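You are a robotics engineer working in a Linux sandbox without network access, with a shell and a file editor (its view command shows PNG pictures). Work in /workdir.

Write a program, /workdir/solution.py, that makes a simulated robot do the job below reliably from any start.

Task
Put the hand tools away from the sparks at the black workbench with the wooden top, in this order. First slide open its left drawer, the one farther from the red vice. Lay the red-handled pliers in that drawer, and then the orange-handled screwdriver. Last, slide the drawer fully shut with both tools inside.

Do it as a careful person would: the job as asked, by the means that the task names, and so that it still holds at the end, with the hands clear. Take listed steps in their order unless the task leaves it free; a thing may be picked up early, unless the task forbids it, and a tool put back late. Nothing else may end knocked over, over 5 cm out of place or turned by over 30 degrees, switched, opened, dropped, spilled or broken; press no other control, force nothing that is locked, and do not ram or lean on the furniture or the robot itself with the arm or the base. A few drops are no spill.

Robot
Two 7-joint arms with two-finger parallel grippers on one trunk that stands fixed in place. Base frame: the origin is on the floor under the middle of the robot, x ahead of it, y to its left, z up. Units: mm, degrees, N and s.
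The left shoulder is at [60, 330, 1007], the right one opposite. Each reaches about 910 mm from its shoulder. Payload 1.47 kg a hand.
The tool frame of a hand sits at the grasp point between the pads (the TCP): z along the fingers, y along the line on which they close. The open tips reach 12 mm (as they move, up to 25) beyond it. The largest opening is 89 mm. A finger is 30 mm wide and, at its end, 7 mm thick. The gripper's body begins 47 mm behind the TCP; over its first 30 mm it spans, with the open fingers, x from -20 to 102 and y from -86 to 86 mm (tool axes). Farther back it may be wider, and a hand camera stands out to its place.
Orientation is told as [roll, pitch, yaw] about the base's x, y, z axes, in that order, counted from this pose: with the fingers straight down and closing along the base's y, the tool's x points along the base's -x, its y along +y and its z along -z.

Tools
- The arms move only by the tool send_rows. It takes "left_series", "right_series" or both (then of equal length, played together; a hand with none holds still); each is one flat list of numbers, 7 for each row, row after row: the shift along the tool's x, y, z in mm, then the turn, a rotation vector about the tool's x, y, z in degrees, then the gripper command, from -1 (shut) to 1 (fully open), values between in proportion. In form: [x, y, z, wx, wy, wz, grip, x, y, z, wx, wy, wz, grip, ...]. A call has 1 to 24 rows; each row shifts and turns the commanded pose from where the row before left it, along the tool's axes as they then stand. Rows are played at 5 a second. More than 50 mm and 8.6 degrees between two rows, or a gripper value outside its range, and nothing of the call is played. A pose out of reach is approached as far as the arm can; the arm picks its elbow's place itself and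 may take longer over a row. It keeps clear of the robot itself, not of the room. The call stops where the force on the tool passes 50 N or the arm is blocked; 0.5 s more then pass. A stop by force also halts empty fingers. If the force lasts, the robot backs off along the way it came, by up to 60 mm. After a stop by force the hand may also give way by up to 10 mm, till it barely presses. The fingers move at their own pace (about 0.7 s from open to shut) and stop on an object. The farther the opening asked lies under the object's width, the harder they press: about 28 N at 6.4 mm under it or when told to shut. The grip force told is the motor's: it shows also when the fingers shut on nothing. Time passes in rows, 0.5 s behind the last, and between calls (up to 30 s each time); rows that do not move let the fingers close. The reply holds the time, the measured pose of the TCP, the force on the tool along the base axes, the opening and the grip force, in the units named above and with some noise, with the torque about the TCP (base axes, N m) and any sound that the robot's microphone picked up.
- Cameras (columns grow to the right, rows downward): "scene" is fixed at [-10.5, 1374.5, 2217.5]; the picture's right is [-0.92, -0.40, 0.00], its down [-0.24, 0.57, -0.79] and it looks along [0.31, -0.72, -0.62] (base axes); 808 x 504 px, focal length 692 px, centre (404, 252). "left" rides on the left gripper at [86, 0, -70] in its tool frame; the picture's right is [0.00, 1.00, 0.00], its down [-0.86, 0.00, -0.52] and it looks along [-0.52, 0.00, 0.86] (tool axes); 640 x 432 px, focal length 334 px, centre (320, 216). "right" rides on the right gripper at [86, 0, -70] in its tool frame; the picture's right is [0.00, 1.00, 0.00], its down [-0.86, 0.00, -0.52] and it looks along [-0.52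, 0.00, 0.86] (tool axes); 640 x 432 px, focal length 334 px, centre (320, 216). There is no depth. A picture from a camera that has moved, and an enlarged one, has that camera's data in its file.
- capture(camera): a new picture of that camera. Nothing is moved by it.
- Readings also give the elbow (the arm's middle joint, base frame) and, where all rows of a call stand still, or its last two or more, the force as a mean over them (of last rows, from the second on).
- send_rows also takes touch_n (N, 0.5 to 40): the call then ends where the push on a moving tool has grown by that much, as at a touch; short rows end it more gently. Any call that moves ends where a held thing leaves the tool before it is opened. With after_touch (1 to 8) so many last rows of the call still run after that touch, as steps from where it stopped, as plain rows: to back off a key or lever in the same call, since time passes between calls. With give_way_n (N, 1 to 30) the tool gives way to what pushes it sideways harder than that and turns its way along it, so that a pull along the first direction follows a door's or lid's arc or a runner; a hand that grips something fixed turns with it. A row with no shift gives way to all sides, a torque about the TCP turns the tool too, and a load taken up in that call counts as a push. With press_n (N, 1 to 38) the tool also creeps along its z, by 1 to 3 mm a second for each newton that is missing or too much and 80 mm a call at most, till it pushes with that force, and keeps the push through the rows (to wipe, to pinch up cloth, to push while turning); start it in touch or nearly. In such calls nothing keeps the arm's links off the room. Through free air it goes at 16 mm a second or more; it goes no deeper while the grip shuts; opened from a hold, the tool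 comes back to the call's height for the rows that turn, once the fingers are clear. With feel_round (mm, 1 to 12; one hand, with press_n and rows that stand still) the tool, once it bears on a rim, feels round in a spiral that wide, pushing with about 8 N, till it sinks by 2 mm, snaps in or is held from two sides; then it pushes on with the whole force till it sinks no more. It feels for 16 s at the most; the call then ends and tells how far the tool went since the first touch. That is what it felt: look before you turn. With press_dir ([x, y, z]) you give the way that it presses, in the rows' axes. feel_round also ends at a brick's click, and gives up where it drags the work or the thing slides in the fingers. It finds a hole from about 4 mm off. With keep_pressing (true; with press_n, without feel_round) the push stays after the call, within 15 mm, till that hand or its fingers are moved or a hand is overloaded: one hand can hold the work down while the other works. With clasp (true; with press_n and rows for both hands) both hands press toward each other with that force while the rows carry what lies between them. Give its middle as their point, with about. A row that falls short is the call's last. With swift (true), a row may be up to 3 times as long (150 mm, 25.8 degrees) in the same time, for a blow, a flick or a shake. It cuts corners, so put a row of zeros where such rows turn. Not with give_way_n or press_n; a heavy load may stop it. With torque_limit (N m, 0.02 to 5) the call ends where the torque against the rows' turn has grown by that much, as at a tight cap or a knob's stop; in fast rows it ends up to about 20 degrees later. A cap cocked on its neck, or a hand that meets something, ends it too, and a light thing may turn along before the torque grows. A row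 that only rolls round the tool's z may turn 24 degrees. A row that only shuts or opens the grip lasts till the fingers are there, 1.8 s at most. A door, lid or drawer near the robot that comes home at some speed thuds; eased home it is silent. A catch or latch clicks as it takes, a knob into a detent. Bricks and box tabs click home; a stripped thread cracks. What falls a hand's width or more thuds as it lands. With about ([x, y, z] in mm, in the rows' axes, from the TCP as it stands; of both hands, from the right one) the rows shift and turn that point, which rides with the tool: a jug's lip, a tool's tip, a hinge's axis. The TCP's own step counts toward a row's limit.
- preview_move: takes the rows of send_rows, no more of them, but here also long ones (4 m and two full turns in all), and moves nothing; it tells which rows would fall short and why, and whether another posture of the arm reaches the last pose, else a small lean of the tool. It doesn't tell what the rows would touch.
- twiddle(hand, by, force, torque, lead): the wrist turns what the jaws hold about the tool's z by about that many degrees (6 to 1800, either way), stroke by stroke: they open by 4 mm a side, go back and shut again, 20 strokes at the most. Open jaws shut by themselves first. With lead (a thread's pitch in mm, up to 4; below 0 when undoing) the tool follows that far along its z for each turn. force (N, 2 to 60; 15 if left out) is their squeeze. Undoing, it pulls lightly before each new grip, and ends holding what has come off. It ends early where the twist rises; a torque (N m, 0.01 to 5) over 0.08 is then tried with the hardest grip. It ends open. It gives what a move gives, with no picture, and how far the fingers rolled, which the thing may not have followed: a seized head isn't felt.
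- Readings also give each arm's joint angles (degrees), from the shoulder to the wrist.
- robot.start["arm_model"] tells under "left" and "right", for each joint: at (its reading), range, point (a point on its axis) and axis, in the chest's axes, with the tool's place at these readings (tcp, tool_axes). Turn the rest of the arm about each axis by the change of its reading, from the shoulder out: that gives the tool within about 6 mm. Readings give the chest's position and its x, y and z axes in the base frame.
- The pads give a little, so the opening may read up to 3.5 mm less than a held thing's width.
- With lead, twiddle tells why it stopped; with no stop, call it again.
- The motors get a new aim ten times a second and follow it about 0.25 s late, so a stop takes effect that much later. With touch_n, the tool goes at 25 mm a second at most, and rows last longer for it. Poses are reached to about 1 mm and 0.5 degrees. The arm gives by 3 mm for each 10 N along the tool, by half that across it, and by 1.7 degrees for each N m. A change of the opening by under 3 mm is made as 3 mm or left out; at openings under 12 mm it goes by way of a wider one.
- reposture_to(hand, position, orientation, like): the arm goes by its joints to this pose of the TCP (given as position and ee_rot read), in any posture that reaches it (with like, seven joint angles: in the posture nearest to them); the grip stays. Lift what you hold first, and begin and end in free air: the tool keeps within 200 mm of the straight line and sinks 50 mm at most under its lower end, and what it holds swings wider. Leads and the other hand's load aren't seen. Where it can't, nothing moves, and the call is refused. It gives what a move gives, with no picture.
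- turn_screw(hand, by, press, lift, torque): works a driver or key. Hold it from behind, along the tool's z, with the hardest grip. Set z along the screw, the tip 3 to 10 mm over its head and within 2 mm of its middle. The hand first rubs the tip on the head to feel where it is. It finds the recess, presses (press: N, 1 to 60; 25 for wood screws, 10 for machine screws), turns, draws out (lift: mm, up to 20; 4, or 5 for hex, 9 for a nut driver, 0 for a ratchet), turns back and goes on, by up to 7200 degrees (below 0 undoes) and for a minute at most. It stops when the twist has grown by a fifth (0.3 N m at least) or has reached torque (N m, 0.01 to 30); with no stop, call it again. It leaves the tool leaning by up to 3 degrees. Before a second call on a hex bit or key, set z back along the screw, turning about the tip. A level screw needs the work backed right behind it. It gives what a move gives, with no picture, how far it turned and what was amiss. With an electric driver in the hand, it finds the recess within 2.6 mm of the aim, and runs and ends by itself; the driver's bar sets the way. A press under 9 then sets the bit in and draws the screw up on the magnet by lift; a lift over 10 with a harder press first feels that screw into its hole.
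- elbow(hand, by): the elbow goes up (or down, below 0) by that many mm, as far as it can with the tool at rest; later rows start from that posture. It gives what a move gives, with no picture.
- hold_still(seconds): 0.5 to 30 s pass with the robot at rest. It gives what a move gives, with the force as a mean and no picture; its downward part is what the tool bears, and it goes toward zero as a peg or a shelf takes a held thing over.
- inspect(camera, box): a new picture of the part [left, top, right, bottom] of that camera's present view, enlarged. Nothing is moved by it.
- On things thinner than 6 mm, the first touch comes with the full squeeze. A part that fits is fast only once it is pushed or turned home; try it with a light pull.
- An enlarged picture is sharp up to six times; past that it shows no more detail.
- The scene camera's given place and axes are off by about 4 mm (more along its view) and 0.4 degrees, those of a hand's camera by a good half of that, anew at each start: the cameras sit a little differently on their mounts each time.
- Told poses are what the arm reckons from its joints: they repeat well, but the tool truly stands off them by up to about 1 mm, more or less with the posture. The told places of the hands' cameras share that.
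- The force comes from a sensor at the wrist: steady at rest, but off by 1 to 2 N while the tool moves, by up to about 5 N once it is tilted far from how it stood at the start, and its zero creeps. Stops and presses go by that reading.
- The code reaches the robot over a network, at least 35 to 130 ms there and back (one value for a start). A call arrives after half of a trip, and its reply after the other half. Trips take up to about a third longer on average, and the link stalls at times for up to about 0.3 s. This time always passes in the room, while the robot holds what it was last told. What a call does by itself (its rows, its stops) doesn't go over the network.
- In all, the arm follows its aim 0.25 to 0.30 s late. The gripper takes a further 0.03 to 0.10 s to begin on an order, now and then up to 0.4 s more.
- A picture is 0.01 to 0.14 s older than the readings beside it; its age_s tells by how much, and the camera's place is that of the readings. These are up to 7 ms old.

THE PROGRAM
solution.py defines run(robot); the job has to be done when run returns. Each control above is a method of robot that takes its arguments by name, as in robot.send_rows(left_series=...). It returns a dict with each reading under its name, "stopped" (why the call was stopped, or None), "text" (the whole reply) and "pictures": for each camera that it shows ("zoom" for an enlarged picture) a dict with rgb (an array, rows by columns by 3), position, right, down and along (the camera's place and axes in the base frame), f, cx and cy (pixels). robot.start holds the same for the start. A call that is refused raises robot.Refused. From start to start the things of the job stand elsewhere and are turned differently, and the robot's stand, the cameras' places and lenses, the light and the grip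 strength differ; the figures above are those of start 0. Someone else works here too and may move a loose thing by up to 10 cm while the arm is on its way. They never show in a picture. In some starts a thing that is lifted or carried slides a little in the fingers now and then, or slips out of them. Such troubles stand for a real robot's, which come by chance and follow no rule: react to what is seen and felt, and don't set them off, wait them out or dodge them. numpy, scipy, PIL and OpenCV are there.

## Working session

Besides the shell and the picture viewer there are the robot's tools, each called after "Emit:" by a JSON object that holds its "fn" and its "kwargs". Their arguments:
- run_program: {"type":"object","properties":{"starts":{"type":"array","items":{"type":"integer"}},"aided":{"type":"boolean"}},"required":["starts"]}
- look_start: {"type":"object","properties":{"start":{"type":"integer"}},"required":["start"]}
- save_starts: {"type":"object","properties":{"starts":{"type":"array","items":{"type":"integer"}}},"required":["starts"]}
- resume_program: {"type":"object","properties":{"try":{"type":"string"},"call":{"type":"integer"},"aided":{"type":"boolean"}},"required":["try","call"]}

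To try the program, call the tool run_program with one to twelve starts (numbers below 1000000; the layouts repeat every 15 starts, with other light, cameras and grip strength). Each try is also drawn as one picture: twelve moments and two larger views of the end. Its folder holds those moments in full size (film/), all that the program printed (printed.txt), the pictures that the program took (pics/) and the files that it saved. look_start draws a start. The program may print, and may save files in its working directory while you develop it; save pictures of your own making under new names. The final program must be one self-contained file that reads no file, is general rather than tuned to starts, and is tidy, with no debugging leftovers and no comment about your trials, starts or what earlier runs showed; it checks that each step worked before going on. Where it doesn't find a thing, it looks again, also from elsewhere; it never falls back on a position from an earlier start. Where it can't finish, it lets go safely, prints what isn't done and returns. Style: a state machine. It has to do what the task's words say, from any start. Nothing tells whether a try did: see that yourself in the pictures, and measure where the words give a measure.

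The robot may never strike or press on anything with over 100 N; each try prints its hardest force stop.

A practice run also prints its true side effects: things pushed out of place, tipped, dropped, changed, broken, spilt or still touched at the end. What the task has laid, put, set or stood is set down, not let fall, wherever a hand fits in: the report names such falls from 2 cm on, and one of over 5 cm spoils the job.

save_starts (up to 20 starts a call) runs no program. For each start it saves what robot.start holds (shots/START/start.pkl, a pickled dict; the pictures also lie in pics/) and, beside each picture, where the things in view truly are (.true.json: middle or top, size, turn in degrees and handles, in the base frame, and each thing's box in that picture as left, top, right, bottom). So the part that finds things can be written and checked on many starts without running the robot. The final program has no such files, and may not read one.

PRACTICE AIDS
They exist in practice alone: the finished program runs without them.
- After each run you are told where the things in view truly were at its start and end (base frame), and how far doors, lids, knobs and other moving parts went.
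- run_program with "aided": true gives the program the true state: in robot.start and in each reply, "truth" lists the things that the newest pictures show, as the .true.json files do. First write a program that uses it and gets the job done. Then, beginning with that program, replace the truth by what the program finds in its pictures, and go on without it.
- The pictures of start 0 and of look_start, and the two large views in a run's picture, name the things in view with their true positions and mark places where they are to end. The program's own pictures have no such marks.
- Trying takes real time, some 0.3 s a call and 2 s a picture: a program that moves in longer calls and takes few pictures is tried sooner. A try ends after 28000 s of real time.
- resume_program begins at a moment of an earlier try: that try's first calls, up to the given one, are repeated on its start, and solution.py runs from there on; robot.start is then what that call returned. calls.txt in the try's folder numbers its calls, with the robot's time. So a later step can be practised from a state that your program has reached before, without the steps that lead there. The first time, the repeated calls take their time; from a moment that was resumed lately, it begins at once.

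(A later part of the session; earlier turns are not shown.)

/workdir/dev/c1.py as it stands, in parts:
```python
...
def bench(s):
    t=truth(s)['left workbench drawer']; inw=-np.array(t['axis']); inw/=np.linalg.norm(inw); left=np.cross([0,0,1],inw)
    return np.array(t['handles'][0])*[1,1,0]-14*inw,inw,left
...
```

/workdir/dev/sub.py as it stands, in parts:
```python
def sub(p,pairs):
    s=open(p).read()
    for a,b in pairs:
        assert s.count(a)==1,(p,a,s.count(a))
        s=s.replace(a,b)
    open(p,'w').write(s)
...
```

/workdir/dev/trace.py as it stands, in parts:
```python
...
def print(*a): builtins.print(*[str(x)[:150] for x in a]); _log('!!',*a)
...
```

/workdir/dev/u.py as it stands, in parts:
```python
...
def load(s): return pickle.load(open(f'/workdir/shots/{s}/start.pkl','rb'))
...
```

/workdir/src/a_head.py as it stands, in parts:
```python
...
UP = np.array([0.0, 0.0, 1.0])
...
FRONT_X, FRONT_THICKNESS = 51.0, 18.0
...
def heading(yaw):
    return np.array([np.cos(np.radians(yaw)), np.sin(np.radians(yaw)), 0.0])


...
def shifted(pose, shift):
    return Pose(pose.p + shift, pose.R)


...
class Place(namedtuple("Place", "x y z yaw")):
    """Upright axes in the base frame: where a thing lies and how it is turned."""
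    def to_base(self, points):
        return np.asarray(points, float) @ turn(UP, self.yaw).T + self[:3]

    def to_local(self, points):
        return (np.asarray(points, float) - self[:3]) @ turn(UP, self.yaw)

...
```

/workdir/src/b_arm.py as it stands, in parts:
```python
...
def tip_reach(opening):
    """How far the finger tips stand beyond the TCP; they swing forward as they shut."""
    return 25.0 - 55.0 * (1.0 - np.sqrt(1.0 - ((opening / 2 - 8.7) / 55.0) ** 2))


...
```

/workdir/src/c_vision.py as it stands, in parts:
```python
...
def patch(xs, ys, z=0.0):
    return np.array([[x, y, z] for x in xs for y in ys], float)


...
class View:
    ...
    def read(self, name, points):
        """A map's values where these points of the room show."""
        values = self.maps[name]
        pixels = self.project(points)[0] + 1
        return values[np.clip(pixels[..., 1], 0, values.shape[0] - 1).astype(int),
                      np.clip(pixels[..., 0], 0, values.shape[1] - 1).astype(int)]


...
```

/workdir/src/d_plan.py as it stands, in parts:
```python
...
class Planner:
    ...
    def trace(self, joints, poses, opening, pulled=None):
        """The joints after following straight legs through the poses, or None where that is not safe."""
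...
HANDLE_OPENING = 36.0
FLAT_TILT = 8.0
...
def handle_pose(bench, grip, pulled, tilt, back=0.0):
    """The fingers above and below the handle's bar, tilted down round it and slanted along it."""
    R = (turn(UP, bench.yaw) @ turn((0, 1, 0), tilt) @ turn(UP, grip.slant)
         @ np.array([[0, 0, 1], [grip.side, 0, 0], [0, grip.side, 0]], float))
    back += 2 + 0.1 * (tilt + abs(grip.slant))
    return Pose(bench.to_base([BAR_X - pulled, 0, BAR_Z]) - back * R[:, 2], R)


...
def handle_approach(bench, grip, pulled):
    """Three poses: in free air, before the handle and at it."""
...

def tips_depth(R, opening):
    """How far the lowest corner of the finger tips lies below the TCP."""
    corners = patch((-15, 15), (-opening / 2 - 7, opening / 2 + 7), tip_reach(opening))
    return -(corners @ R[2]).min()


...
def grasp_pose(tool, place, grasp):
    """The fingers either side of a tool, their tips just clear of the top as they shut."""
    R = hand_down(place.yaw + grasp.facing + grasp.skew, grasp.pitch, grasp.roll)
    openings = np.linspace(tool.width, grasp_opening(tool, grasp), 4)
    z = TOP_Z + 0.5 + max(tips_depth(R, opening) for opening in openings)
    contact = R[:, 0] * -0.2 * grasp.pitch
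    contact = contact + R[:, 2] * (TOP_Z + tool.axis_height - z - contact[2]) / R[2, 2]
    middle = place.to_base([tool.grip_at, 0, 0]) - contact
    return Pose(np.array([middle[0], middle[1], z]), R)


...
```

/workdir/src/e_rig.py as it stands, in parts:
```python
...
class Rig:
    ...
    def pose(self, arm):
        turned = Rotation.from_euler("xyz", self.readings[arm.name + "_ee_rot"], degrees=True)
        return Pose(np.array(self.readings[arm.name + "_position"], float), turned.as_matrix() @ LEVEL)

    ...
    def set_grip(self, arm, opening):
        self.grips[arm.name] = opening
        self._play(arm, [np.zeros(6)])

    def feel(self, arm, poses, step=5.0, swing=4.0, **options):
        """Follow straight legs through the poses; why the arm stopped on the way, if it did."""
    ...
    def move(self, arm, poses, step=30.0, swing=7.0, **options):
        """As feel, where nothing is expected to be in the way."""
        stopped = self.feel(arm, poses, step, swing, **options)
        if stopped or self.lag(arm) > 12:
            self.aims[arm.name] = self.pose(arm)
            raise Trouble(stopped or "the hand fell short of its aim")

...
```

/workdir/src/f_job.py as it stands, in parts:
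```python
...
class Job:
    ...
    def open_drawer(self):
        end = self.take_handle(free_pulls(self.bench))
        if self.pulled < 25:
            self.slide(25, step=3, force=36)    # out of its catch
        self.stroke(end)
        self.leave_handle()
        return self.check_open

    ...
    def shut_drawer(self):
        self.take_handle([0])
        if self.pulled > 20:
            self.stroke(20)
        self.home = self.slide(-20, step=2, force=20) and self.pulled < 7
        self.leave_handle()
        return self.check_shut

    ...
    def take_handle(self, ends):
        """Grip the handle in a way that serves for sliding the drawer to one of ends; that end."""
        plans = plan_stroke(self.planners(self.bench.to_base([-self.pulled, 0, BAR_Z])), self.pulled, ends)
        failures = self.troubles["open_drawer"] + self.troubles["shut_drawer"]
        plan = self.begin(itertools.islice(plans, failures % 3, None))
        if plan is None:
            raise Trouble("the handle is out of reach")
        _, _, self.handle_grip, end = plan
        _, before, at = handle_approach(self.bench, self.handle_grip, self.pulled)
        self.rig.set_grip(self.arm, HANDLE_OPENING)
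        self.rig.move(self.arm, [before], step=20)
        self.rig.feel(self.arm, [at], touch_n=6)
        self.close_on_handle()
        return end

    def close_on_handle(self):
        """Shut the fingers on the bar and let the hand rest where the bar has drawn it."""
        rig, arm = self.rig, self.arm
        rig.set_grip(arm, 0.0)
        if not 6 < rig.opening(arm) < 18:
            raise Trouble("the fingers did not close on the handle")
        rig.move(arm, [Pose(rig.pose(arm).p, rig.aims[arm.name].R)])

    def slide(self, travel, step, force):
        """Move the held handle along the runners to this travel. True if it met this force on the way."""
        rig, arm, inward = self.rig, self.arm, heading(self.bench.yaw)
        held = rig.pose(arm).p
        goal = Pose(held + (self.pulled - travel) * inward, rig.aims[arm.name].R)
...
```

```bash
cd /workdir && cat dev/trace.py dev/review.py dev/sub.py; ls runs | tail -40; ls runs/017_start67
```

```text
# ---- development tracing
np.set_printoptions(precision=1,suppress=True,linewidth=200)
import functools, builtins
_LOG=open('trace.txt','w')
def _log(*a): builtins.print(*a,file=_LOG,flush=True)
def print(*a): builtins.print(*[str(x)[:150] for x in a]); _log('!!',*a)
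def _wrap(cls,name,fmt):
    f=getattr(cls,name)
    @functools.wraps(f)
    def g(*a,**k):
        r=f(*a,**k); s=fmt(r,*a,**k)
        if s: _log(s)
        return r
    setattr(cls,name,g)
def _st(name):
    f=getattr(Job,name)
    @functools.wraps(f)
    def g(self):
        _log(f"== {name} t={self.rig.readings['time_s']} pulled={self.pulled:.1f} arm={self.arm and self.arm.name}"+(f" {self.grasp}" if name=='take_tool' else '')+(f" {self.handle_grip}" if name=='leave_handle' else '')+(f" bench={np.array(self.bench)}" if name in('find_drawer','open_drawer') else ''))
        return f(self)
    setattr(Job,name,g)
for _n in 'survey find_drawer open_drawer leave_handle check_open shut_drawer check_shut look_for_tool reach_for_tool check_tool rake_tool take_tool carry_tool lay_tool recover put_back'.split():
    if hasattr(Job,_n): _st(_n)
def _extra(s): return [l for l in s.readings['text'].split('\n') if not l.startswith(('left_','right_','chest','time_s','left joints','right joints','stopped in','stops so'))]
def _pl(r,s,arm,rows,**k):
    return f"   rows {arm.name[0]} n={len(rows)} {k.get('touch_n','')} p={s.pose(arm).p} err={s.pose(arm).p-s.aims[arm.name].p} F={np.array(s.readings[arm.name+'_force'])} w={s.opening(arm)} g={s.readings[arm.name+'_grip_force']} q={s.joints(arm).round().astype(int)} {(r or '')[:70]} {_extra(s) or ''}"
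_wrap(Rig,'_play',_pl)
_wrap(Rig,'reposture',lambda r,s,arm,goal:f"   post {arm.name[0]} p={s.pose(arm).p} q={s.joints(arm).round().astype(int)} dq={np.abs(s.joints(arm)-goal).max():.1f} {[l for l in _extra(s) if 'lean' in l or 'heard' in l] or ''}")
def _fn(name,fmt):
    f=globals()[name]
    def g(*a,**k):
        r=f(*a,**k); _log('   '+name,fmt(r,*a)); return r
    globals()[name]=g
_fn('find_tool',lambda r,v,t,*a:f"{t} z{a[-1]:.0f} "+(f"{r[0]:.2f} {np.array(r[1])} g={r[2].grip_at}" if r else '-'))
_fn('find_bench',lambda r,*a:f"{r[0]:.2f} {np.array(r[1])}")
_fn('find_front_edge',lambda r,*a:f"{np.array(r)}")
_fn('find_handle',lambda r,*a:f"{r}")

import pickle as _pk
_VN=[0]
def _vo(r,s,camera,picture):
    _VN[0]+=1
    carrier=next((a for a in s.arms if a.name==camera),None)
    hand=carrier and (tuple(s.pose(carrier)),s.opening(carrier))
    _pk.dump((camera,s.casts[camera],s.balls(s.other(carrier)),hand),open(f'view_{_VN[0]:03d}.pkl','wb'))
    return f"   view {_VN[0]} {camera}"
_wrap(Rig,'view_of',_vo)
"""review.py RUNPREFIX : per-run digest and a montage of the last look into the drawer"""
import sys,glob,re,os,numpy as np
from PIL import Image,ImageDraw
runs=sorted(glob.glob(f'/workdir/runs/{sys.argv[1]}*'),key=lambda r:int(r.split('start')[-1]))
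tiles=[]
for run in runs:
    L=open(run+'/trace.txt').read().split('\n'); pics=[f for f in sorted(glob.glob(run+'/pics/*.png')) if not os.path.basename(f).startswith('000')]
    st=None; view=0; last=None; sc={}; moves=[]; prev=None; widths=[]; fmax=0; ends=[]; bs=[]
    for l in L:
        if l.startswith('== '): st=l.split()[1]
        m=re.match(r'   view (\d+)',l)
        if m: view=int(m.group(1))
        m=re.match(r'   find_bench ([\d.]+)',l)
        if m: bs.append(m.group(1))
        m=re.match(r'   find_tool (\w+) z(\d+) ([\d.]+) \[(.*)\] g=(.*)',l)
        if m:
            p=np.array(m.group(4).split(),float)
            if m.group(2)=='747': last=view; sc.setdefault('in',[]).append(float(m.group(3)))
            elif st in('check_tool','take_tool'):
                sc.setdefault('near',[]).append(float(m.group(3)))
                if prev and prev[0]==m.group(1):
                    d=np.linalg.norm(p[:2]-prev[1][:2]); a=(p[3]-prev[1][3]+180)%360-180
                    if d>20 or abs(a)>10: moves.append(f"{m.group(1)[0]}{d:.0f}/{a:.0f}")
                prev=(m.group(1),p)
        if l.startswith('== carry_tool'): prev=None
        if st in('check_tool','take_tool') and re.match(r'   find_tool \w+ z900 -',l): moves.append('lost')
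        m=re.search(r'F=\[(.*?)\] w=([\d.]+) g=([\d.]+)',l)
        if m:
            fmax=max(fmax,np.linalg.norm(np.array(m.group(1).split(),float)))
            if st=='take_tool' and float(m.group(3))>10: widths.append(m.group(2))
    print(run.split('/')[-1][4:],'bench',bs[-1] if bs else '','near',min(sc.get('near',[0])),'in',min(sc.get('in',[0])),'moved',*moves,'w',*widths,f'F{fmax:.0f}','rake'*any('rake' in l for l in L),'back'*any('put_back' in l for l in L))
    if last:
        t=Image.open(pics[last-1]).convert('RGB').resize((384,259)); ImageDraw.Draw(t).text((4,4),run.split('/')[-1],fill=(0,255,255)); tiles.append(t)
M=Image.new('RGB',(384*4,259*((len(tiles)+3)//4)))
for k,t in enumerate(tiles): M.paste(t,(k%4*384,k//4*259))
M.save('/workdir/pics/m.png')
def sub(p,pairs):
    s=open(p).read()
    for a,b in pairs:
        assert s.count(a)==1,(p,a,s.count(a))
        s=s.replace(a,b)
    open(p,'w').write(s)
def between(p,a,b,new):
    s=open(p).read(); i=s.index(a); j=s.index(b,i) if b else len(s)
    open(p,'w').write(s[:i]+new+s[j:])
008_start14
008_start3
008_start4
008_start7
009_start15
009_start16
009_start17
009_start19
009_start20
009_start21
009_start22
009_start23
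009_start24
009_start25
009_start26
009_start28
016_start1005
016_start1008
016_start1010
016_start1027
016_start1051
016_start1072
016_start1085
016_start1095
016_start1096
016_start1102
016_start1117
016_start24
017_start112
017_start33
017_start37
017_start41
017_start48
017_start52
017_start56
017_start63
017_start67
017_start71
017_start82
017_start97
calls.txt
film
film.png
pics
printed.txt
solution.py
trace.txt
view_001.pkl
view_002.pkl
view_003.pkl
view_004.pkl
view_005.pkl
view_006.pkl
view_007.pkl
view_008.pkl
view_009.pkl
view_010.pkl
view_011.pkl
view_012.pkl
view_013.pkl
view_014.pkl
view_015.pkl
view_016.pkl
view_017.pkl
view_018.pkl
view_019.pkl
view_020.pkl
view_021.pkl
view_022.pkl
view_023.pkl
view_024.pkl
view_025.pkl
view_026.pkl
view_027.pkl
view_028.pkl
view_029.pkl
view_030.pkl
view_031.pkl
view_032.pkl
view_033.pkl
view_034.pkl
view_035.pkl
view_036.pkl
view_037.pkl
view_038.pkl
view_039.pkl
view_040.pkl
view_041.pkl
view_042.pkl
view_043.pkl
view_044.pkl
view_045.pkl
view_046.pkl
view_047.pkl
view_048.pkl
view_049.pkl
view_050.pkl
view_051.pkl
view_052.pkl
view_053.pkl
view_054.pkl
view_055.pkl
view_056.pkl
view_057.pkl
view_058.pkl
```

```bash
cd /workdir && head -c 7000 runs/017_start67/trace.txt; ls shots | head -5; ls shots/1000 shots/1000/pics; cat shots/1000/pics/*scene.true.json | head -c 3000
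```

```text
== survey t=0.0 pulled=0.0 arm=None
   view 1 scene
   view 2 right
   view 3 left
   find_bench 0.48 [355. 135.   0.   0.]
   post l p=[ 438.2  264.1 1458.1] q=[  9 -35   0  95   1  60   0] dq=1.0 
   post r p=[ 443.3 -354.4 1458.5] q=[ -4 -35   0  95   0  60   0] dq=0.5 
   view 4 scene
   view 5 right
   view 6 left
   find_bench 0.87 [445. 125.   0.   0.]
== find_drawer t=10.1 pulled=0.0 arm=None bench=[445. 125.   0.   0.]
   post l p=[ 295.5  124.9 1030.2] q=[  51  -45    0  148  -17   65 -123] dq=0.5 
   rows l n=1  p=[ 295.7  125.  1031. ] err=[ 0.2 -0.   0. ] F=[ 0.  -0.3 -0.1] w=88.8 g=0.0 q=[  51  -45    0  148  -17   65 -123]  
   view 7 left
   find_front_edge [440.  125.    0.   -0.4]
   find_handle [ 16.3   8.7 799.5]
== open_drawer t=16.9 pulled=0.0 arm=left bench=[440.7 133.7   0.   -0.4]
   post l p=[ 439.5  271.2 1458.1] q=[  8 -35   0  95   1  60  -1] dq=1.3 
   post r p=[345.9 104.2 979.9] q=[  21  -10   34  138 -104   12   51] dq=1.2 
   rows r n=1  p=[346.6 104.8 980.1] err=[ 0.2 -0.   0.1] F=[0.5 0.1 0.2] w=35.5 g=0.1 q=[  21  -10   34  137 -104   12   52]  
   rows r n=10  p=[407.8 105.8 805.7] err=[ 0.1 -0.2 -0.5] F=[1.2 0.  0.5] w=35.5 g=0.0 q=[  33   36   29  138 -151   82   75]  
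   rows r n=10 6 p=[450.5 130.9 799.7] err=[-0.3  0.2 -0.5] F=[0.9 0.2 0.1] w=35.5 g=0.0 q=[  32   40   26  129 -155   77   73]  
   rows r n=1  p=[450.5 130.7 800.5] err=[-0.3  0.   0.3] F=[ 0.9 -0.3  2.1] w=11.2 g=20.0 q=[  32   40   26  129 -155   77   73]  
   rows r n=1  p=[450.5 130.7 800.5] err=[0. 0. 0.] F=[1.3 0.4 0.5] w=11.2 g=19.6 q=[  32   40   26  129 -155   77   73]  
   rows r n=9 36 p=[439.2 128.9 801. ] err=[13.7 -2.   0.5] F=[17.6  4.5  0.1] w=11.2 g=19.9 q=[  34   40   27  131 -152   80   73]  
   rows r n=22 18 p=[324.8 128.3 801.3] err=[ 4.3 -1.5  0.3] F=[ 5.1 -2.3  0.8] w=11.2 g=19.9 q=[  41   39   35  140 -139   92   73]  
   rows r n=1  p=[324.8 128.2 801.2] err=[ 4.3 -1.6  0.2] F=[1.2 0.4 0. ] w=22.5 g=0.0 q=[  41   39   35  140 -139   92   73]  
   rows r n=9  p=[327.1 130.8 810.6] err=[2.6 1.3 4.5] F=[ 3.1 -1.   5.5] w=23.5 g=3.0 q=[  17   23   45  134 -130   32   75]  
   rows r n=1  p=[331.6 131.1 814.3] err=[7.1 1.6 8.2] F=[ 5.4 -2.1 10.4] w=11.5 g=20.0 q=[  17   23   45  134 -130   33   75]  
   rows r n=1  p=[331.6 131.  814.6] err=[ 0.  -0.1  0.3] F=[ 0.2 -2.7 -0.8] w=12.0 g=19.9 q=[  17   23   45  133 -129   31   74]  
   rows r n=24 18 p=[216.1 131.3 814.4] err=[ 4.  -0.6 -0.1] F=[ 4.6 -2.  -1.9] w=12.0 g=19.7 q=[  26   17   52  142 -116   41   78]  
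   rows r n=7 18 p=[181.6 130.9 814.2] err=[ 4.3 -1.2 -0.4] F=[ 5.  -2.8 -1.3] w=12.0 g=20.2 q=[  29   16   55  143 -111   44   79]  
== leave_handle t=64.3 pulled=275.7 arm=right HandleGrip(side=1, slant=30, tilt=50)
   rows r n=1  p=[181.7 130.8 814.2] err=[ 4.4 -1.3 -0.4] F=[0.3 0.1 0.1] w=35.5 g=0.0 q=[  29   16   55  143 -112   44   79]  
   rows r n=5  p=[153.4 106.6 848. ] err=[0.1 0.5 0.9] F=[0.2 0.  0.1] w=35.5 g=0.2 q=[  28    0   60  148 -100   33   77]  
   rows r n=7  p=[146.5 106.4 981. ] err=[0.  0.6 1. ] F=[ 0.  -0.4  0. ] w=35.5 g=0.0 q=[ 50 -27  35 151 -49  23  28]  
== check_open t=69.5 pulled=275.7 arm=right
   post r p=[ 223.2  136.2 1072.6] q=[ 81  -2   5 108 -36  74  96] dq=5.6 
   rows r n=1  p=[ 222.9  136.4 1072.7] err=[-0.1  0.1  0.1] F=[ 0.3  0.9 -0.4] w=88.8 g=0.2 q=[ 81  -2   5 108 -36  74  96]  
   view 8 right
   find_handle [-242.7   -8.   799.5]
== look_for_tool t=73.0 pulled=257.7 arm=right
   post r p=[ 443.8 -353.  1458.1] q=[ -3 -35   0  95   0  60   0] dq=0.4 
   view 9 scene
   find_tool pliers z900 -
   view 10 right
   find_tool pliers z900 1.15 [ 882.5 -142.   907.  -135. ] g=-4.0
   view 11 left
   find_tool pliers z900 1.12 [ 877.3 -148.7  907.  -133. ] g=-4.0
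== reach_for_tool t=77.6 pulled=257.7 arm=right
   post r p=[ 805.7 -176.1 1025.6] q=[ -2  35  12  77  39  36 -65] dq=2.0 
   rows r n=1  p=[ 805.9 -176.3 1025. ] err=[ 0.1 -0.3  0. ] F=[ 0.3 -0.1  0.2] w=76.0 g=0.0 q=[ -2  35  12  77  39  36 -65]  
== check_tool t=87.0 pulled=257.7 arm=right
   view 12 right
   find_tool pliers z900 1.10 [ 879.2 -138.2  907.  -137. ] g=-4.0
== take_tool t=87.0 pulled=257.7 arm=right Grasp(facing=180, skew=0, pitch=48, roll=0)
   rows r n=18 5 p=[ 855.5 -160.7  953.4] err=[-0.1 -0.4  0.8] F=[ 0.2 -0.2  0.4] w=76.0 g=0.0 q=[  1  50  11  63  37  32 -63]  
   view 13 right
   find_tool pliers z900 1.09 [ 880.7 -136.5  907.  -136. ] g=-4.0
   rows r n=1 5 p=[ 857.6 -159.1  953.4] err=[ 0.2 -0.1  0.8] F=[ 0.2 -0.1  0.1] w=76.0 g=0.0 q=[  1  51  11  61  36  33 -63]  
   rows r n=13 3 p=[ 878.3 -139.1  926.4] err=[ 0.1 -0.2 -0.2] F=[ 0.5 -0.3  0.1] w=76.0 g=0.1 q=[  4  61  10  49  34  35 -60]  
   rows r n=1  p=[ 878.3 -138.8  926.9] err=[0.1 0.1 0.3] F=[ 0.2 -0.1  0.1] w=50.0 g=19.5 q=[  4  61  10  50  34  35 -60]  
== carry_tool t=101.0 pulled=257.7 arm=right
   rows r n=9  p=[ 824.7 -153.  1010.4] err=[ 0.1 -0.8 -0.5] F=[ 0.3 -0.1 -2. ] w=50.0 g=19.6 q=[  1  40  12  72  36  34 -61]  
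   rows r n=24  p=[ 437.6  104.1 1010.8] err=[-1.1 -1.2 -0.1] F=[-0.2 -1.3 -2.1] w=50.0 g=20.1 q=[  5   2  36 121  60  39 -92]  
   rows r n=8  p=[ 346.7  254.4 1010.8] err=[0. 0. 0.] F=[ 0.2 -1.4 -0.6] w=27.5 g=2.6 q=[ 24  15  41 112  43  17 -67] stopped in row 8 (right hand): the held thing left the tool; the comma ['heard: thud']
!! carry_tool: the pliers slipped from the fingers
== recover t=111.7 pulled=257.7 arm=right
   rows r n=1  p=[ 346.6  254.3 1010.5] err=[-0.1 -0.1 -0.3] F=[-0.4 -1.5 -0.2] w=68.0 g=0.1 q=[ 24  15  41 112  43  17 -67]  
   rows r n=2  p=[ 346.1  243.6 1020.8] err=[-0.5  0.3 -0. ] F=[-0.4 -1.6  0. ] w=68.0 g=0.0 q=[ 22  12  41 114  45  19 -68]  
   rows r n=2  p=[ 332.6  215.7 1024.2] err=[-0.1  0.2 -0.8] F=[-0.2 -1.3 -0.3] w=68.0 g=0.1 q=[ 19   5  43 119  54  22 -74]  
== check_open t=115.3 pulled=257.7 arm=right
   post r p=[ 324.9  133.8 1089.1] q=[  52   20    3   70   12   98 -124] dq=2.6 
   rows r n=1  p=[ 325.4  133.2 1088.8] err=[ 0.3 -0.2 -0.2] F=[-0.3 -0.1 -0.1] w=88.8 g=0.0 q=[  52   20    3   70   12   98 -124]  
   view 14 right
   find_handle [-248.7   -4.   799.5]
   find_tool pliers z747 1.15 [345.4 263.6 754.  -91. ] g=-4.0
== look_for_tool t=119.7 pulled=257.7 arm=right
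   post r p=[ 443.4 -352.9 1458.3] q=[ -3 -35   0  95   0  60   0] dq=0.2 
   view 15 scene
   find_tool screwdriver z900 -
   view 16 right
   find_tool screwdriver z900 1.06 [683.7   7.  915.5 169. ] g=2.0
   view 17 left
   find_tool screwdriver z900 1.01 [679.    3.1 915.5 164. ] g=2.0
== reach_for_tool t=125.5 pulled=257.7 arm=right
   post l p=[ 626.7   34.8 1026. ] q=[28 27  1 73 -3 72 18] dq=1.2 
   rows l n=1  p=[ 627.4   33.9 1024.7] err=[ 0.4 -0.1 -0.3] F=[-0.1  0.1 -0.2] w=60.0 g=0.1 q=[28 27  1 73 -3 72 18]  
== check_tool t=133.8 pulled=257.7 arm=left
   view 18 left
   find_tool screwdriver z900 1.10 [677.4   4.4 915.5 166. ] g=2.0
== take_tool t=133.8 pulled=257.7 arm=left Grasp(facing=180, skew=0, pitch=8, roll=0)
   rows l n=15 5 p=[669.5   6.6 0
1
10
1000
1001
shots/1000:
pics
start.pkl

shots/1000/pics:
000_left.json
000_left.png
000_left.true.json
000_right.json
000_right.png
000_right.true.json
000_scene.json
000_scene.png
000_scene.true.json
{"time_s": 0.0, "things": [{"name": "left workbench drawer", "centre": [795.0, 129.0, 778.0], "handles": [[613.0, 129.0, 798.0]], "moves": "slides", "axis": [-1.0, 0.0, 0.0], "now": 0.0, "shut_open": [0.0, 415.0], "box": [256, 278, 438, 504]}, {"name": "pliers", "centre": [669.0, -309.0, 908.0], "size": [173.0, 40.0, 16.0], "yaw": 125.0, "tilt": 1, "foot_top_z": [898.0, 917.0], "handles": [[686.0, -346.0, 907.0]], "box": [446, 165, 475, 212]}, {"name": "cross screwdriver", "centre": [765.0, 112.0, 915.0], "size": [204.0, 34.0, 31.0], "yaw": -12.0, "tilt": 0, "foot_top_z": [900.0, 931.0], "handles": [[710.0, 124.0, 915.0]], "box": [272, 264, 351, 319]}]}
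```

```bash
cd /workdir && cat > dev/berr.py <<'EOF'
import sys,glob,re,json,numpy as np
T={}
for k in range(15):
    for s in range(1000,1120):
        if s%15==k:
            for f in glob.glob(f'shots/{s}/pics/*.true.json'):
                for t in json.load(open(f))['things']:
                    if t['name'].startswith('left workbench') and t.get('handles'): T[k]=(np.array(t['handles'][0]),np.array(t['axis']))
for run in sorted(sum([glob.glob(f'runs/{p}*') for p in sys.argv[1:]],[])):
    try: L=open(run+'/trace.txt').read().split('\n')
    except: continue
    s=int(run.split('start')[-1]); h,ax=T[s%15]
    yawt=np.degrees(np.arctan2(-ax[1],-ax[0]))
    out=[]
    for i,l in enumerate(L):
        m=re.match(r'== open_drawer.*arm=(\w+) bench=\[(.*)\]',l)
        if m:
            b=np.array(m.group(2).split(),float); c,sn=np.cos(np.radians(b[3])),np.sin(np.radians(b[3]))
            d=b[:2]+15*np.array([c,sn])-h[:2]
            out.append(f"{m.group(1)[0]} dx={d@[c,sn]:5.1f} dy={d@[-sn,c]:5.1f} dyaw={b[3]-yawt:4.1f} {L[i-1].strip()}")
    print(run[5:].ljust(14),s%15,*out)
EOF
python3 dev/berr.py 009 016 017
```

```text
009_start15    0 l dx= -6.8 dy=  0.1 dyaw=-0.5 find_handle [ 16.7 -15.7 799.5]
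009_start16    1 l dx= -0.2 dy=  1.7 dyaw= 0.4 find_handle [ 16.2  -4.4 799.5]
009_start17    2 r dx= -1.6 dy=  2.8 dyaw=-0.3 find_handle [ 17.7  15.3 799.5]
009_start19    4 r dx= -4.6 dy=  4.0 dyaw= 0.0 find_handle [ 19.   -2.  799.5]
009_start20    5 l dx= -2.5 dy= -2.1 dyaw=-0.4 find_handle [ 18.   -8.  799.5]
009_start21    6 r dx= -2.5 dy= -2.8 dyaw= 0.0 find_handle [ 16.2  -0.4 799.5]
009_start22    7 r dx=  0.0 dy= -0.7 dyaw= 0.0 find_handle [ 18.   -6.7 799.5]
009_start23    8 l dx= -4.9 dy= -2.0 dyaw=-0.1 find_handle [ 18.2   1.6 799.5]
009_start24    9 l dx= -3.1 dy= -2.1 dyaw=-0.2 find_handle [ 16.5  -8.  799.5]
009_start25    10 l dx= -0.2 dy= -2.2 dyaw= 0.1 find_handle [ 17.2  -8.2 799.5]
009_start26    11 l dx= -3.7 dy= -1.9 dyaw= 0.2 find_handle [ 17.    2.  799.5]
009_start28    13 l dx= -2.1 dy=  0.2 dyaw=-0.2 find_handle [ 15.7  -5.7 799.5]
016_start1005  0 l dx= -6.6 dy= -1.3 dyaw= 0.0 find_handle [ 16.3  -7.3 799.5]
016_start1008  3 l dx= -3.3 dy= -1.5 dyaw=-0.6 find_handle [ 17.5  -7.5 799.5]
016_start1010  5 l dx= -3.5 dy= -1.5 dyaw= 0.1 find_handle [ 17.8   2.5 799.5]
016_start1027  7 r dx= -4.1 dy=  1.3 dyaw= 0.1 find_handle [ 16.3   5.3 799.5]
016_start1051  1 l dx=  1.0 dy=  0.0 dyaw= 0.0 find_handle [ 17.    4.  799.5]
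016_start1072  7 l dx= -0.4 dy=  2.0 dyaw=-0.1 find_handle [ 17.    6.  799.5]
016_start1085  5 l dx= -5.9 dy=  2.0 dyaw= 0.0 find_handle [ 18.  -14.  799.5]
016_start1095  0 l dx= -5.6 dy= -1.0 dyaw= 0.0 find_handle [ 15.   -7.  799.5]
016_start1096  1 l dx= -4.8 dy= -0.0 dyaw=-0.1 find_handle [ 16.    4.  799.5]
016_start1102  7 l dx= -5.4 dy= -2.0 dyaw= 0.0 find_handle [ 18.1  -8.  799.5]
016_start1117  7 r dx=  2.1 dy= -4.4 dyaw=-0.1 find_handle [ 16.2  -0.4 799.5]
016_start24    9 l dx= -3.3 dy= -1.4 dyaw=-0.2 find_handle [ 16.3  -7.3 799.5]
017_start112   7 r dx= -3.3 dy= -6.8 dyaw= 0.5 find_handle [ 15.  -13.  799.5]
017_start33    3 l dx=  0.0 dy=  0.1 dyaw= 0.0 find_handle [ 17.   -6.  799.5]
017_start37    7 l dx= -2.3 dy=  1.4 dyaw= 0.3 find_handle [ 15.7   5.3 799.5]
017_start41    11 r dx=  0.1 dy= -2.0 dyaw=-0.1 find_handle [ 18.   -8.  799.5]
017_start48    3 l dx= -4.0 dy= -2.7 dyaw= 0.1 find_handle [ 17.8   0.8 799.5]
017_start52    7 r dx= -1.6 dy=  1.3 dyaw= 0.0 find_handle [ 15.7   5.3 799.5]
017_start56    11 l dx= -9.6 dy=  2.0 dyaw= 0.0 find_handle [ 17.    6.  799.5]
017_start63    3 l dx= -8.1 dy=  2.0 dyaw=-0.2 find_handle [ 17.    6.  799.5]
017_start67    7 l dx= -7.3 dy=  4.5 dyaw=-0.4 find_handle [ 16.3   8.7 799.5]
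017_start71    11 r dx= -4.6 dy= -1.9 dyaw= 0.2 find_handle [ 16.5  -8.  799.5]
017_start82    7 r dx=  3.1 dy=  0.8 dyaw=-0.1 find_handle [ 16.3  -7.3 799.5]
017_start97    7 r dx=  3.7 dy= -0.1 dyaw=-0.3 find_handle [ 18.   -6.  799.5]
```

```bash
cd /workdir && for r in runs/009* runs/016* runs/017*; do s=${r##*start}; echo "$((s%15)) $s $(grep -m1 '== leave_handle' $r/trace.txt | cut -d' ' -f4-) | $(grep '== leave_handle' $r/trace.txt | tail -n +2 | cut -d' ' -f4- | tr '\n' ' ')"; done | sort -n
```

```text
0 1005 pulled=299.7 arm=right HandleGrip(side=1, slant=0, tilt=8.0) | pulled=-0.2 arm=right HandleGrip(side=1, slant=0, tilt=8.0) 
0 1095 pulled=300.7 arm=right HandleGrip(side=1, slant=0, tilt=8.0) | pulled=0.1 arm=right HandleGrip(side=1, slant=0, tilt=8.0) 
0 15 pulled=297.7 arm=right HandleGrip(side=1, slant=0, tilt=8.0) | pulled=-0.1 arm=right HandleGrip(side=1, slant=0, tilt=8.0) 
1 1051 pulled=295.2 arm=left HandleGrip(side=-1, slant=30, tilt=8.0) | pulled=0.2 arm=right HandleGrip(side=1, slant=15, tilt=8.0) 
1 1096 pulled=297.5 arm=left HandleGrip(side=-1, slant=30, tilt=8.0) | pulled=-0.6 arm=right HandleGrip(side=1, slant=15, tilt=8.0) 
1 16 pulled=295.9 arm=left HandleGrip(side=-1, slant=30, tilt=8.0) | pulled=-0.4 arm=right HandleGrip(side=1, slant=15, tilt=8.0) 
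2 17 pulled=269.0 arm=right HandleGrip(side=1, slant=0, tilt=8.0) | pulled=-0.4 arm=right HandleGrip(side=1, slant=0, tilt=8.0) 
3 1008 pulled=268.6 arm=right HandleGrip(side=1, slant=0, tilt=8.0) | pulled=-0.1 arm=right HandleGrip(side=1, slant=0, tilt=8.0) 
3 33 pulled=269.5 arm=right HandleGrip(side=1, slant=0, tilt=8.0) | pulled=-0.2 arm=right HandleGrip(side=1, slant=0, tilt=8.0) 
3 48 pulled=269.5 arm=right HandleGrip(side=1, slant=0, tilt=8.0) | pulled=0.2 arm=right HandleGrip(side=1, slant=0, tilt=8.0) 
3 63 pulled=270.0 arm=right HandleGrip(side=1, slant=0, tilt=8.0) | pulled=-0.1 arm=right HandleGrip(side=1, slant=0, tilt=8.0) 
4 19 pulled=288.5 arm=right HandleGrip(side=1, slant=30, tilt=50) | pulled=0.2 arm=right HandleGrip(side=1, slant=30, tilt=50) 
5 1010 pulled=300.0 arm=right HandleGrip(side=1, slant=0, tilt=8.0) | pulled=0.2 arm=right HandleGrip(side=1, slant=0, tilt=8.0) 
5 1085 pulled=299.3 arm=right HandleGrip(side=1, slant=0, tilt=8.0) | pulled=-0.0 arm=right HandleGrip(side=1, slant=0, tilt=8.0) 
5 20 pulled=298.6 arm=right HandleGrip(side=1, slant=0, tilt=8.0) | pulled=0.2 arm=right HandleGrip(side=1, slant=0, tilt=8.0) 
6 21 pulled=299.6 arm=right HandleGrip(side=1, slant=0, tilt=8.0) | pulled=-0.1 arm=right HandleGrip(side=1, slant=0, tilt=8.0) 
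7 1027 pulled=286.8 arm=right HandleGrip(side=1, slant=30, tilt=50) | pulled=-0.3 arm=right HandleGrip(side=1, slant=30, tilt=50) 
7 1072 pulled=289.0 arm=right HandleGrip(side=1, slant=30, tilt=50) | pulled=-0.3 arm=right HandleGrip(side=1, slant=30, tilt=50) 
7 1102 pulled=288.1 arm=right HandleGrip(side=1, slant=30, tilt=50) | pulled=0.2 arm=right HandleGrip(side=1, slant=30, tilt=50) 
7 1117 pulled=290.0 arm=right HandleGrip(side=1, slant=30, tilt=50) | pulled=0.7 arm=right HandleGrip(side=1, slant=30, tilt=50) 
7 112 pulled=287.7 arm=right HandleGrip(side=1, slant=30, tilt=50) | pulled=0.3 arm=right HandleGrip(side=1, slant=30, tilt=50) 
7 22 pulled=288.8 arm=right HandleGrip(side=1, slant=30, tilt=50) | pulled=0.3 arm=right HandleGrip(side=1, slant=30, tilt=50) 
7 37 pulled=287.4 arm=right HandleGrip(side=1, slant=30, tilt=50) | pulled=-0.2 arm=right HandleGrip(side=1, slant=30, tilt=50) 
7 52 pulled=288.4 arm=right HandleGrip(side=1, slant=30, tilt=50) | pulled=0.4 arm=right HandleGrip(side=1, slant=30, tilt=50) 
7 67 pulled=275.7 arm=right HandleGrip(side=1, slant=30, tilt=50) | pulled=-9.0 arm=left HandleGrip(side=1, slant=15, tilt=50) pulled=-2.7 arm=right HandleGrip(side=1, slant=0, tilt=8.0) 
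7 82 pulled=299.7 arm=right HandleGrip(side=1, slant=30, tilt=50) | pulled=0.4 arm=right HandleGrip(side=1, slant=30, tilt=50) 
7 97 pulled=297.9 arm=right HandleGrip(side=1, slant=30, tilt=50) | pulled=-0.0 arm=right HandleGrip(side=1, slant=30, tilt=50) 
8 23 pulled=269.5 arm=right HandleGrip(side=1, slant=0, tilt=8.0) | pulled=0.1 arm=right HandleGrip(side=1, slant=0, tilt=8.0) 
9 24 pulled=300.2 arm=left HandleGrip(side=-1, slant=0, tilt=8.0) | pulled=-0.4 arm=left HandleGrip(side=-1, slant=0, tilt=8.0) 
9 24 pulled=300.9 arm=left HandleGrip(side=-1, slant=0, tilt=8.0) | pulled=0.1 arm=left HandleGrip(side=-1, slant=0, tilt=8.0) 
10 25 pulled=299.6 arm=right HandleGrip(side=1, slant=0, tilt=8.0) | pulled=-0.5 arm=right HandleGrip(side=1, slant=0, tilt=8.0) 
11 26 pulled=289.9 arm=right HandleGrip(side=1, slant=30, tilt=50) | pulled=-0.5 arm=right HandleGrip(side=1, slant=30, tilt=50) 
11 41 pulled=287.7 arm=right HandleGrip(side=1, slant=30, tilt=50) | pulled=-0.0 arm=right HandleGrip(side=1, slant=30, tilt=50) 
11 56 pulled=278.0 arm=right HandleGrip(side=1, slant=30, tilt=50) | pulled=-0.4 arm=right HandleGrip(side=1, slant=30, tilt=50) 
11 71 pulled=289.7 arm=right HandleGrip(side=1, slant=30, tilt=50) | pulled=-2.0 arm=right HandleGrip(side=1, slant=30, tilt=50) 
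13 28 pulled=298.1 arm=right HandleGrip(side=1, slant=0, tilt=8.0) | pulled=-0.2 arm=right HandleGrip(side=1, slant=0, tilt=8.0) 
```

View /workdir/runs/017_start67/film.png

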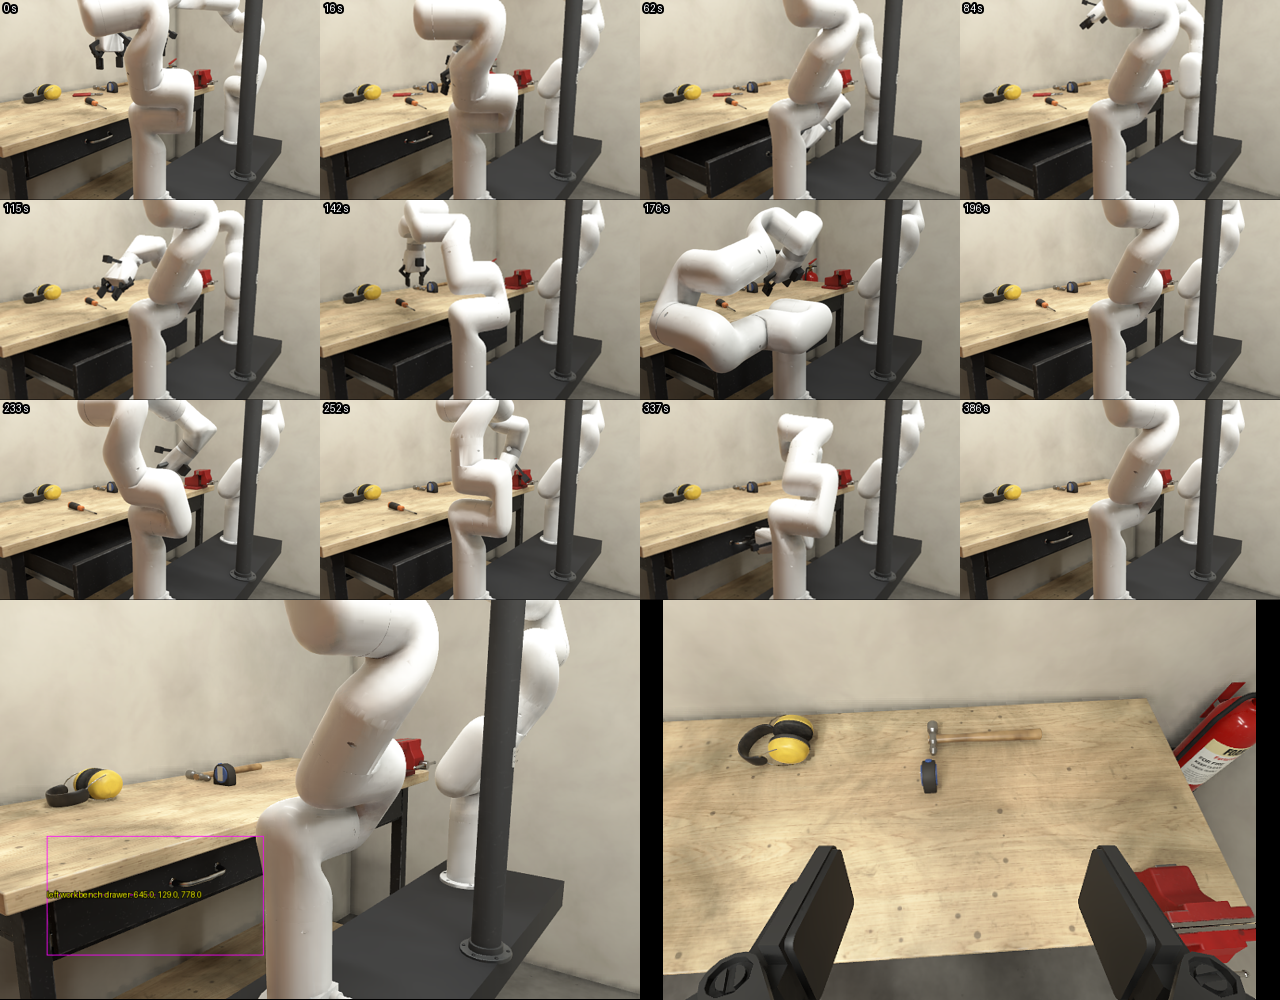

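```bash
cd /workdir && cp -r src src_017 && cat > /tmp/e1.py <<'EOF'
import sys; sys.path.insert(0,'/workdir/dev')
from sub import *
sub('/workdir/src/d_plan.py',[('''def tips_depth(R, opening):
    """How far the lowest corner of the finger tips lies below the TCP."""
    corners = patch((-15, 15), (-opening / 2 - 7, opening / 2 + 7), tip_reach(opening))
    return -(corners @ R[2]).min()
''','''def tips_lead(R, opening, direction):
    """How far the foremost corner of the finger tips lies beyond the TCP in this direction."""
    corners = patch((-15, 15), (-opening / 2 - 7, opening / 2 + 7), tip_reach(opening))
    return (corners @ R.T @ direction).max()
'''),('max(tips_depth(R, opening) for','max(tips_lead(R, opening, -UP) for')])
sub('/workdir/src/f_job.py',[('''        _, before, at = handle_approach(self.bench, self.handle_grip, self.pulled)
        self.rig.set_grip(self.arm, HANDLE_OPENING)
        self.rig.move(self.arm, [before], step=20)
        self.rig.feel(self.arm, [at], touch_n=6)
        self.close_on_handle()
        return end
''','''        _, before, at = handle_approach(self.bench, self.handle_grip, self.pulled)
        self.rig.set_grip(self.arm, HANDLE_OPENING)
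        self.rig.move(self.arm, [before], step=20)
        stopped = self.rig.feel(self.arm, [at], touch_n=6)
        if self.pulled == 0 and not stopped:
            self.touch_front()
        self.close_on_handle()
        return end

    def touch_front(self):
        """Touch the shut drawer's front with the finger tips, which tells the bench's place better than a picture."""
        rig, arm, inward = self.rig, self.arm, heading(self.bench.yaw)
        if rig.feel(arm, [shifted(rig.aims[arm.name], 30 * inward)], step=2, touch_n=3):
            here = rig.pose(arm)
            error = self.bench.to_local(here.p)[0] + tips_lead(here.R, HANDLE_OPENING, inward) - FRONT_X
            if abs(error) < 18:
                self.bench = Place(*self.bench.to_base([error, 0, 0]), self.bench.yaw)
        rig.move(arm, [handle_pose(self.bench, self.handle_grip, 0, FLAT_TILT)], step=8)
'''),('self.slide(-20, step=2, force=20) and self.pulled < 7','self.slide(-35, step=2, force=20) and self.pulled < 7')])
sub('/workdir/dev/trace.py',[("(f\" bench={np.array(self.bench)}\" if name in('find_drawer','open_drawer') else '')","(f\" bench={np.array(self.bench)}\" if name in('find_drawer','open_drawer','leave_handle') else '')")])
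sub('/workdir/dev/berr.py',[("== open_drawer.*arm","== (?:open_drawer|leave_handle).*arm"),("arm=(\\w+) bench","arm=(\\w+) .*?bench"),(" {L[i-1].strip()}","")])
EOF
python3 /tmp/e1.py && ./build.sh trace
```

```text
1341 solution.py
```

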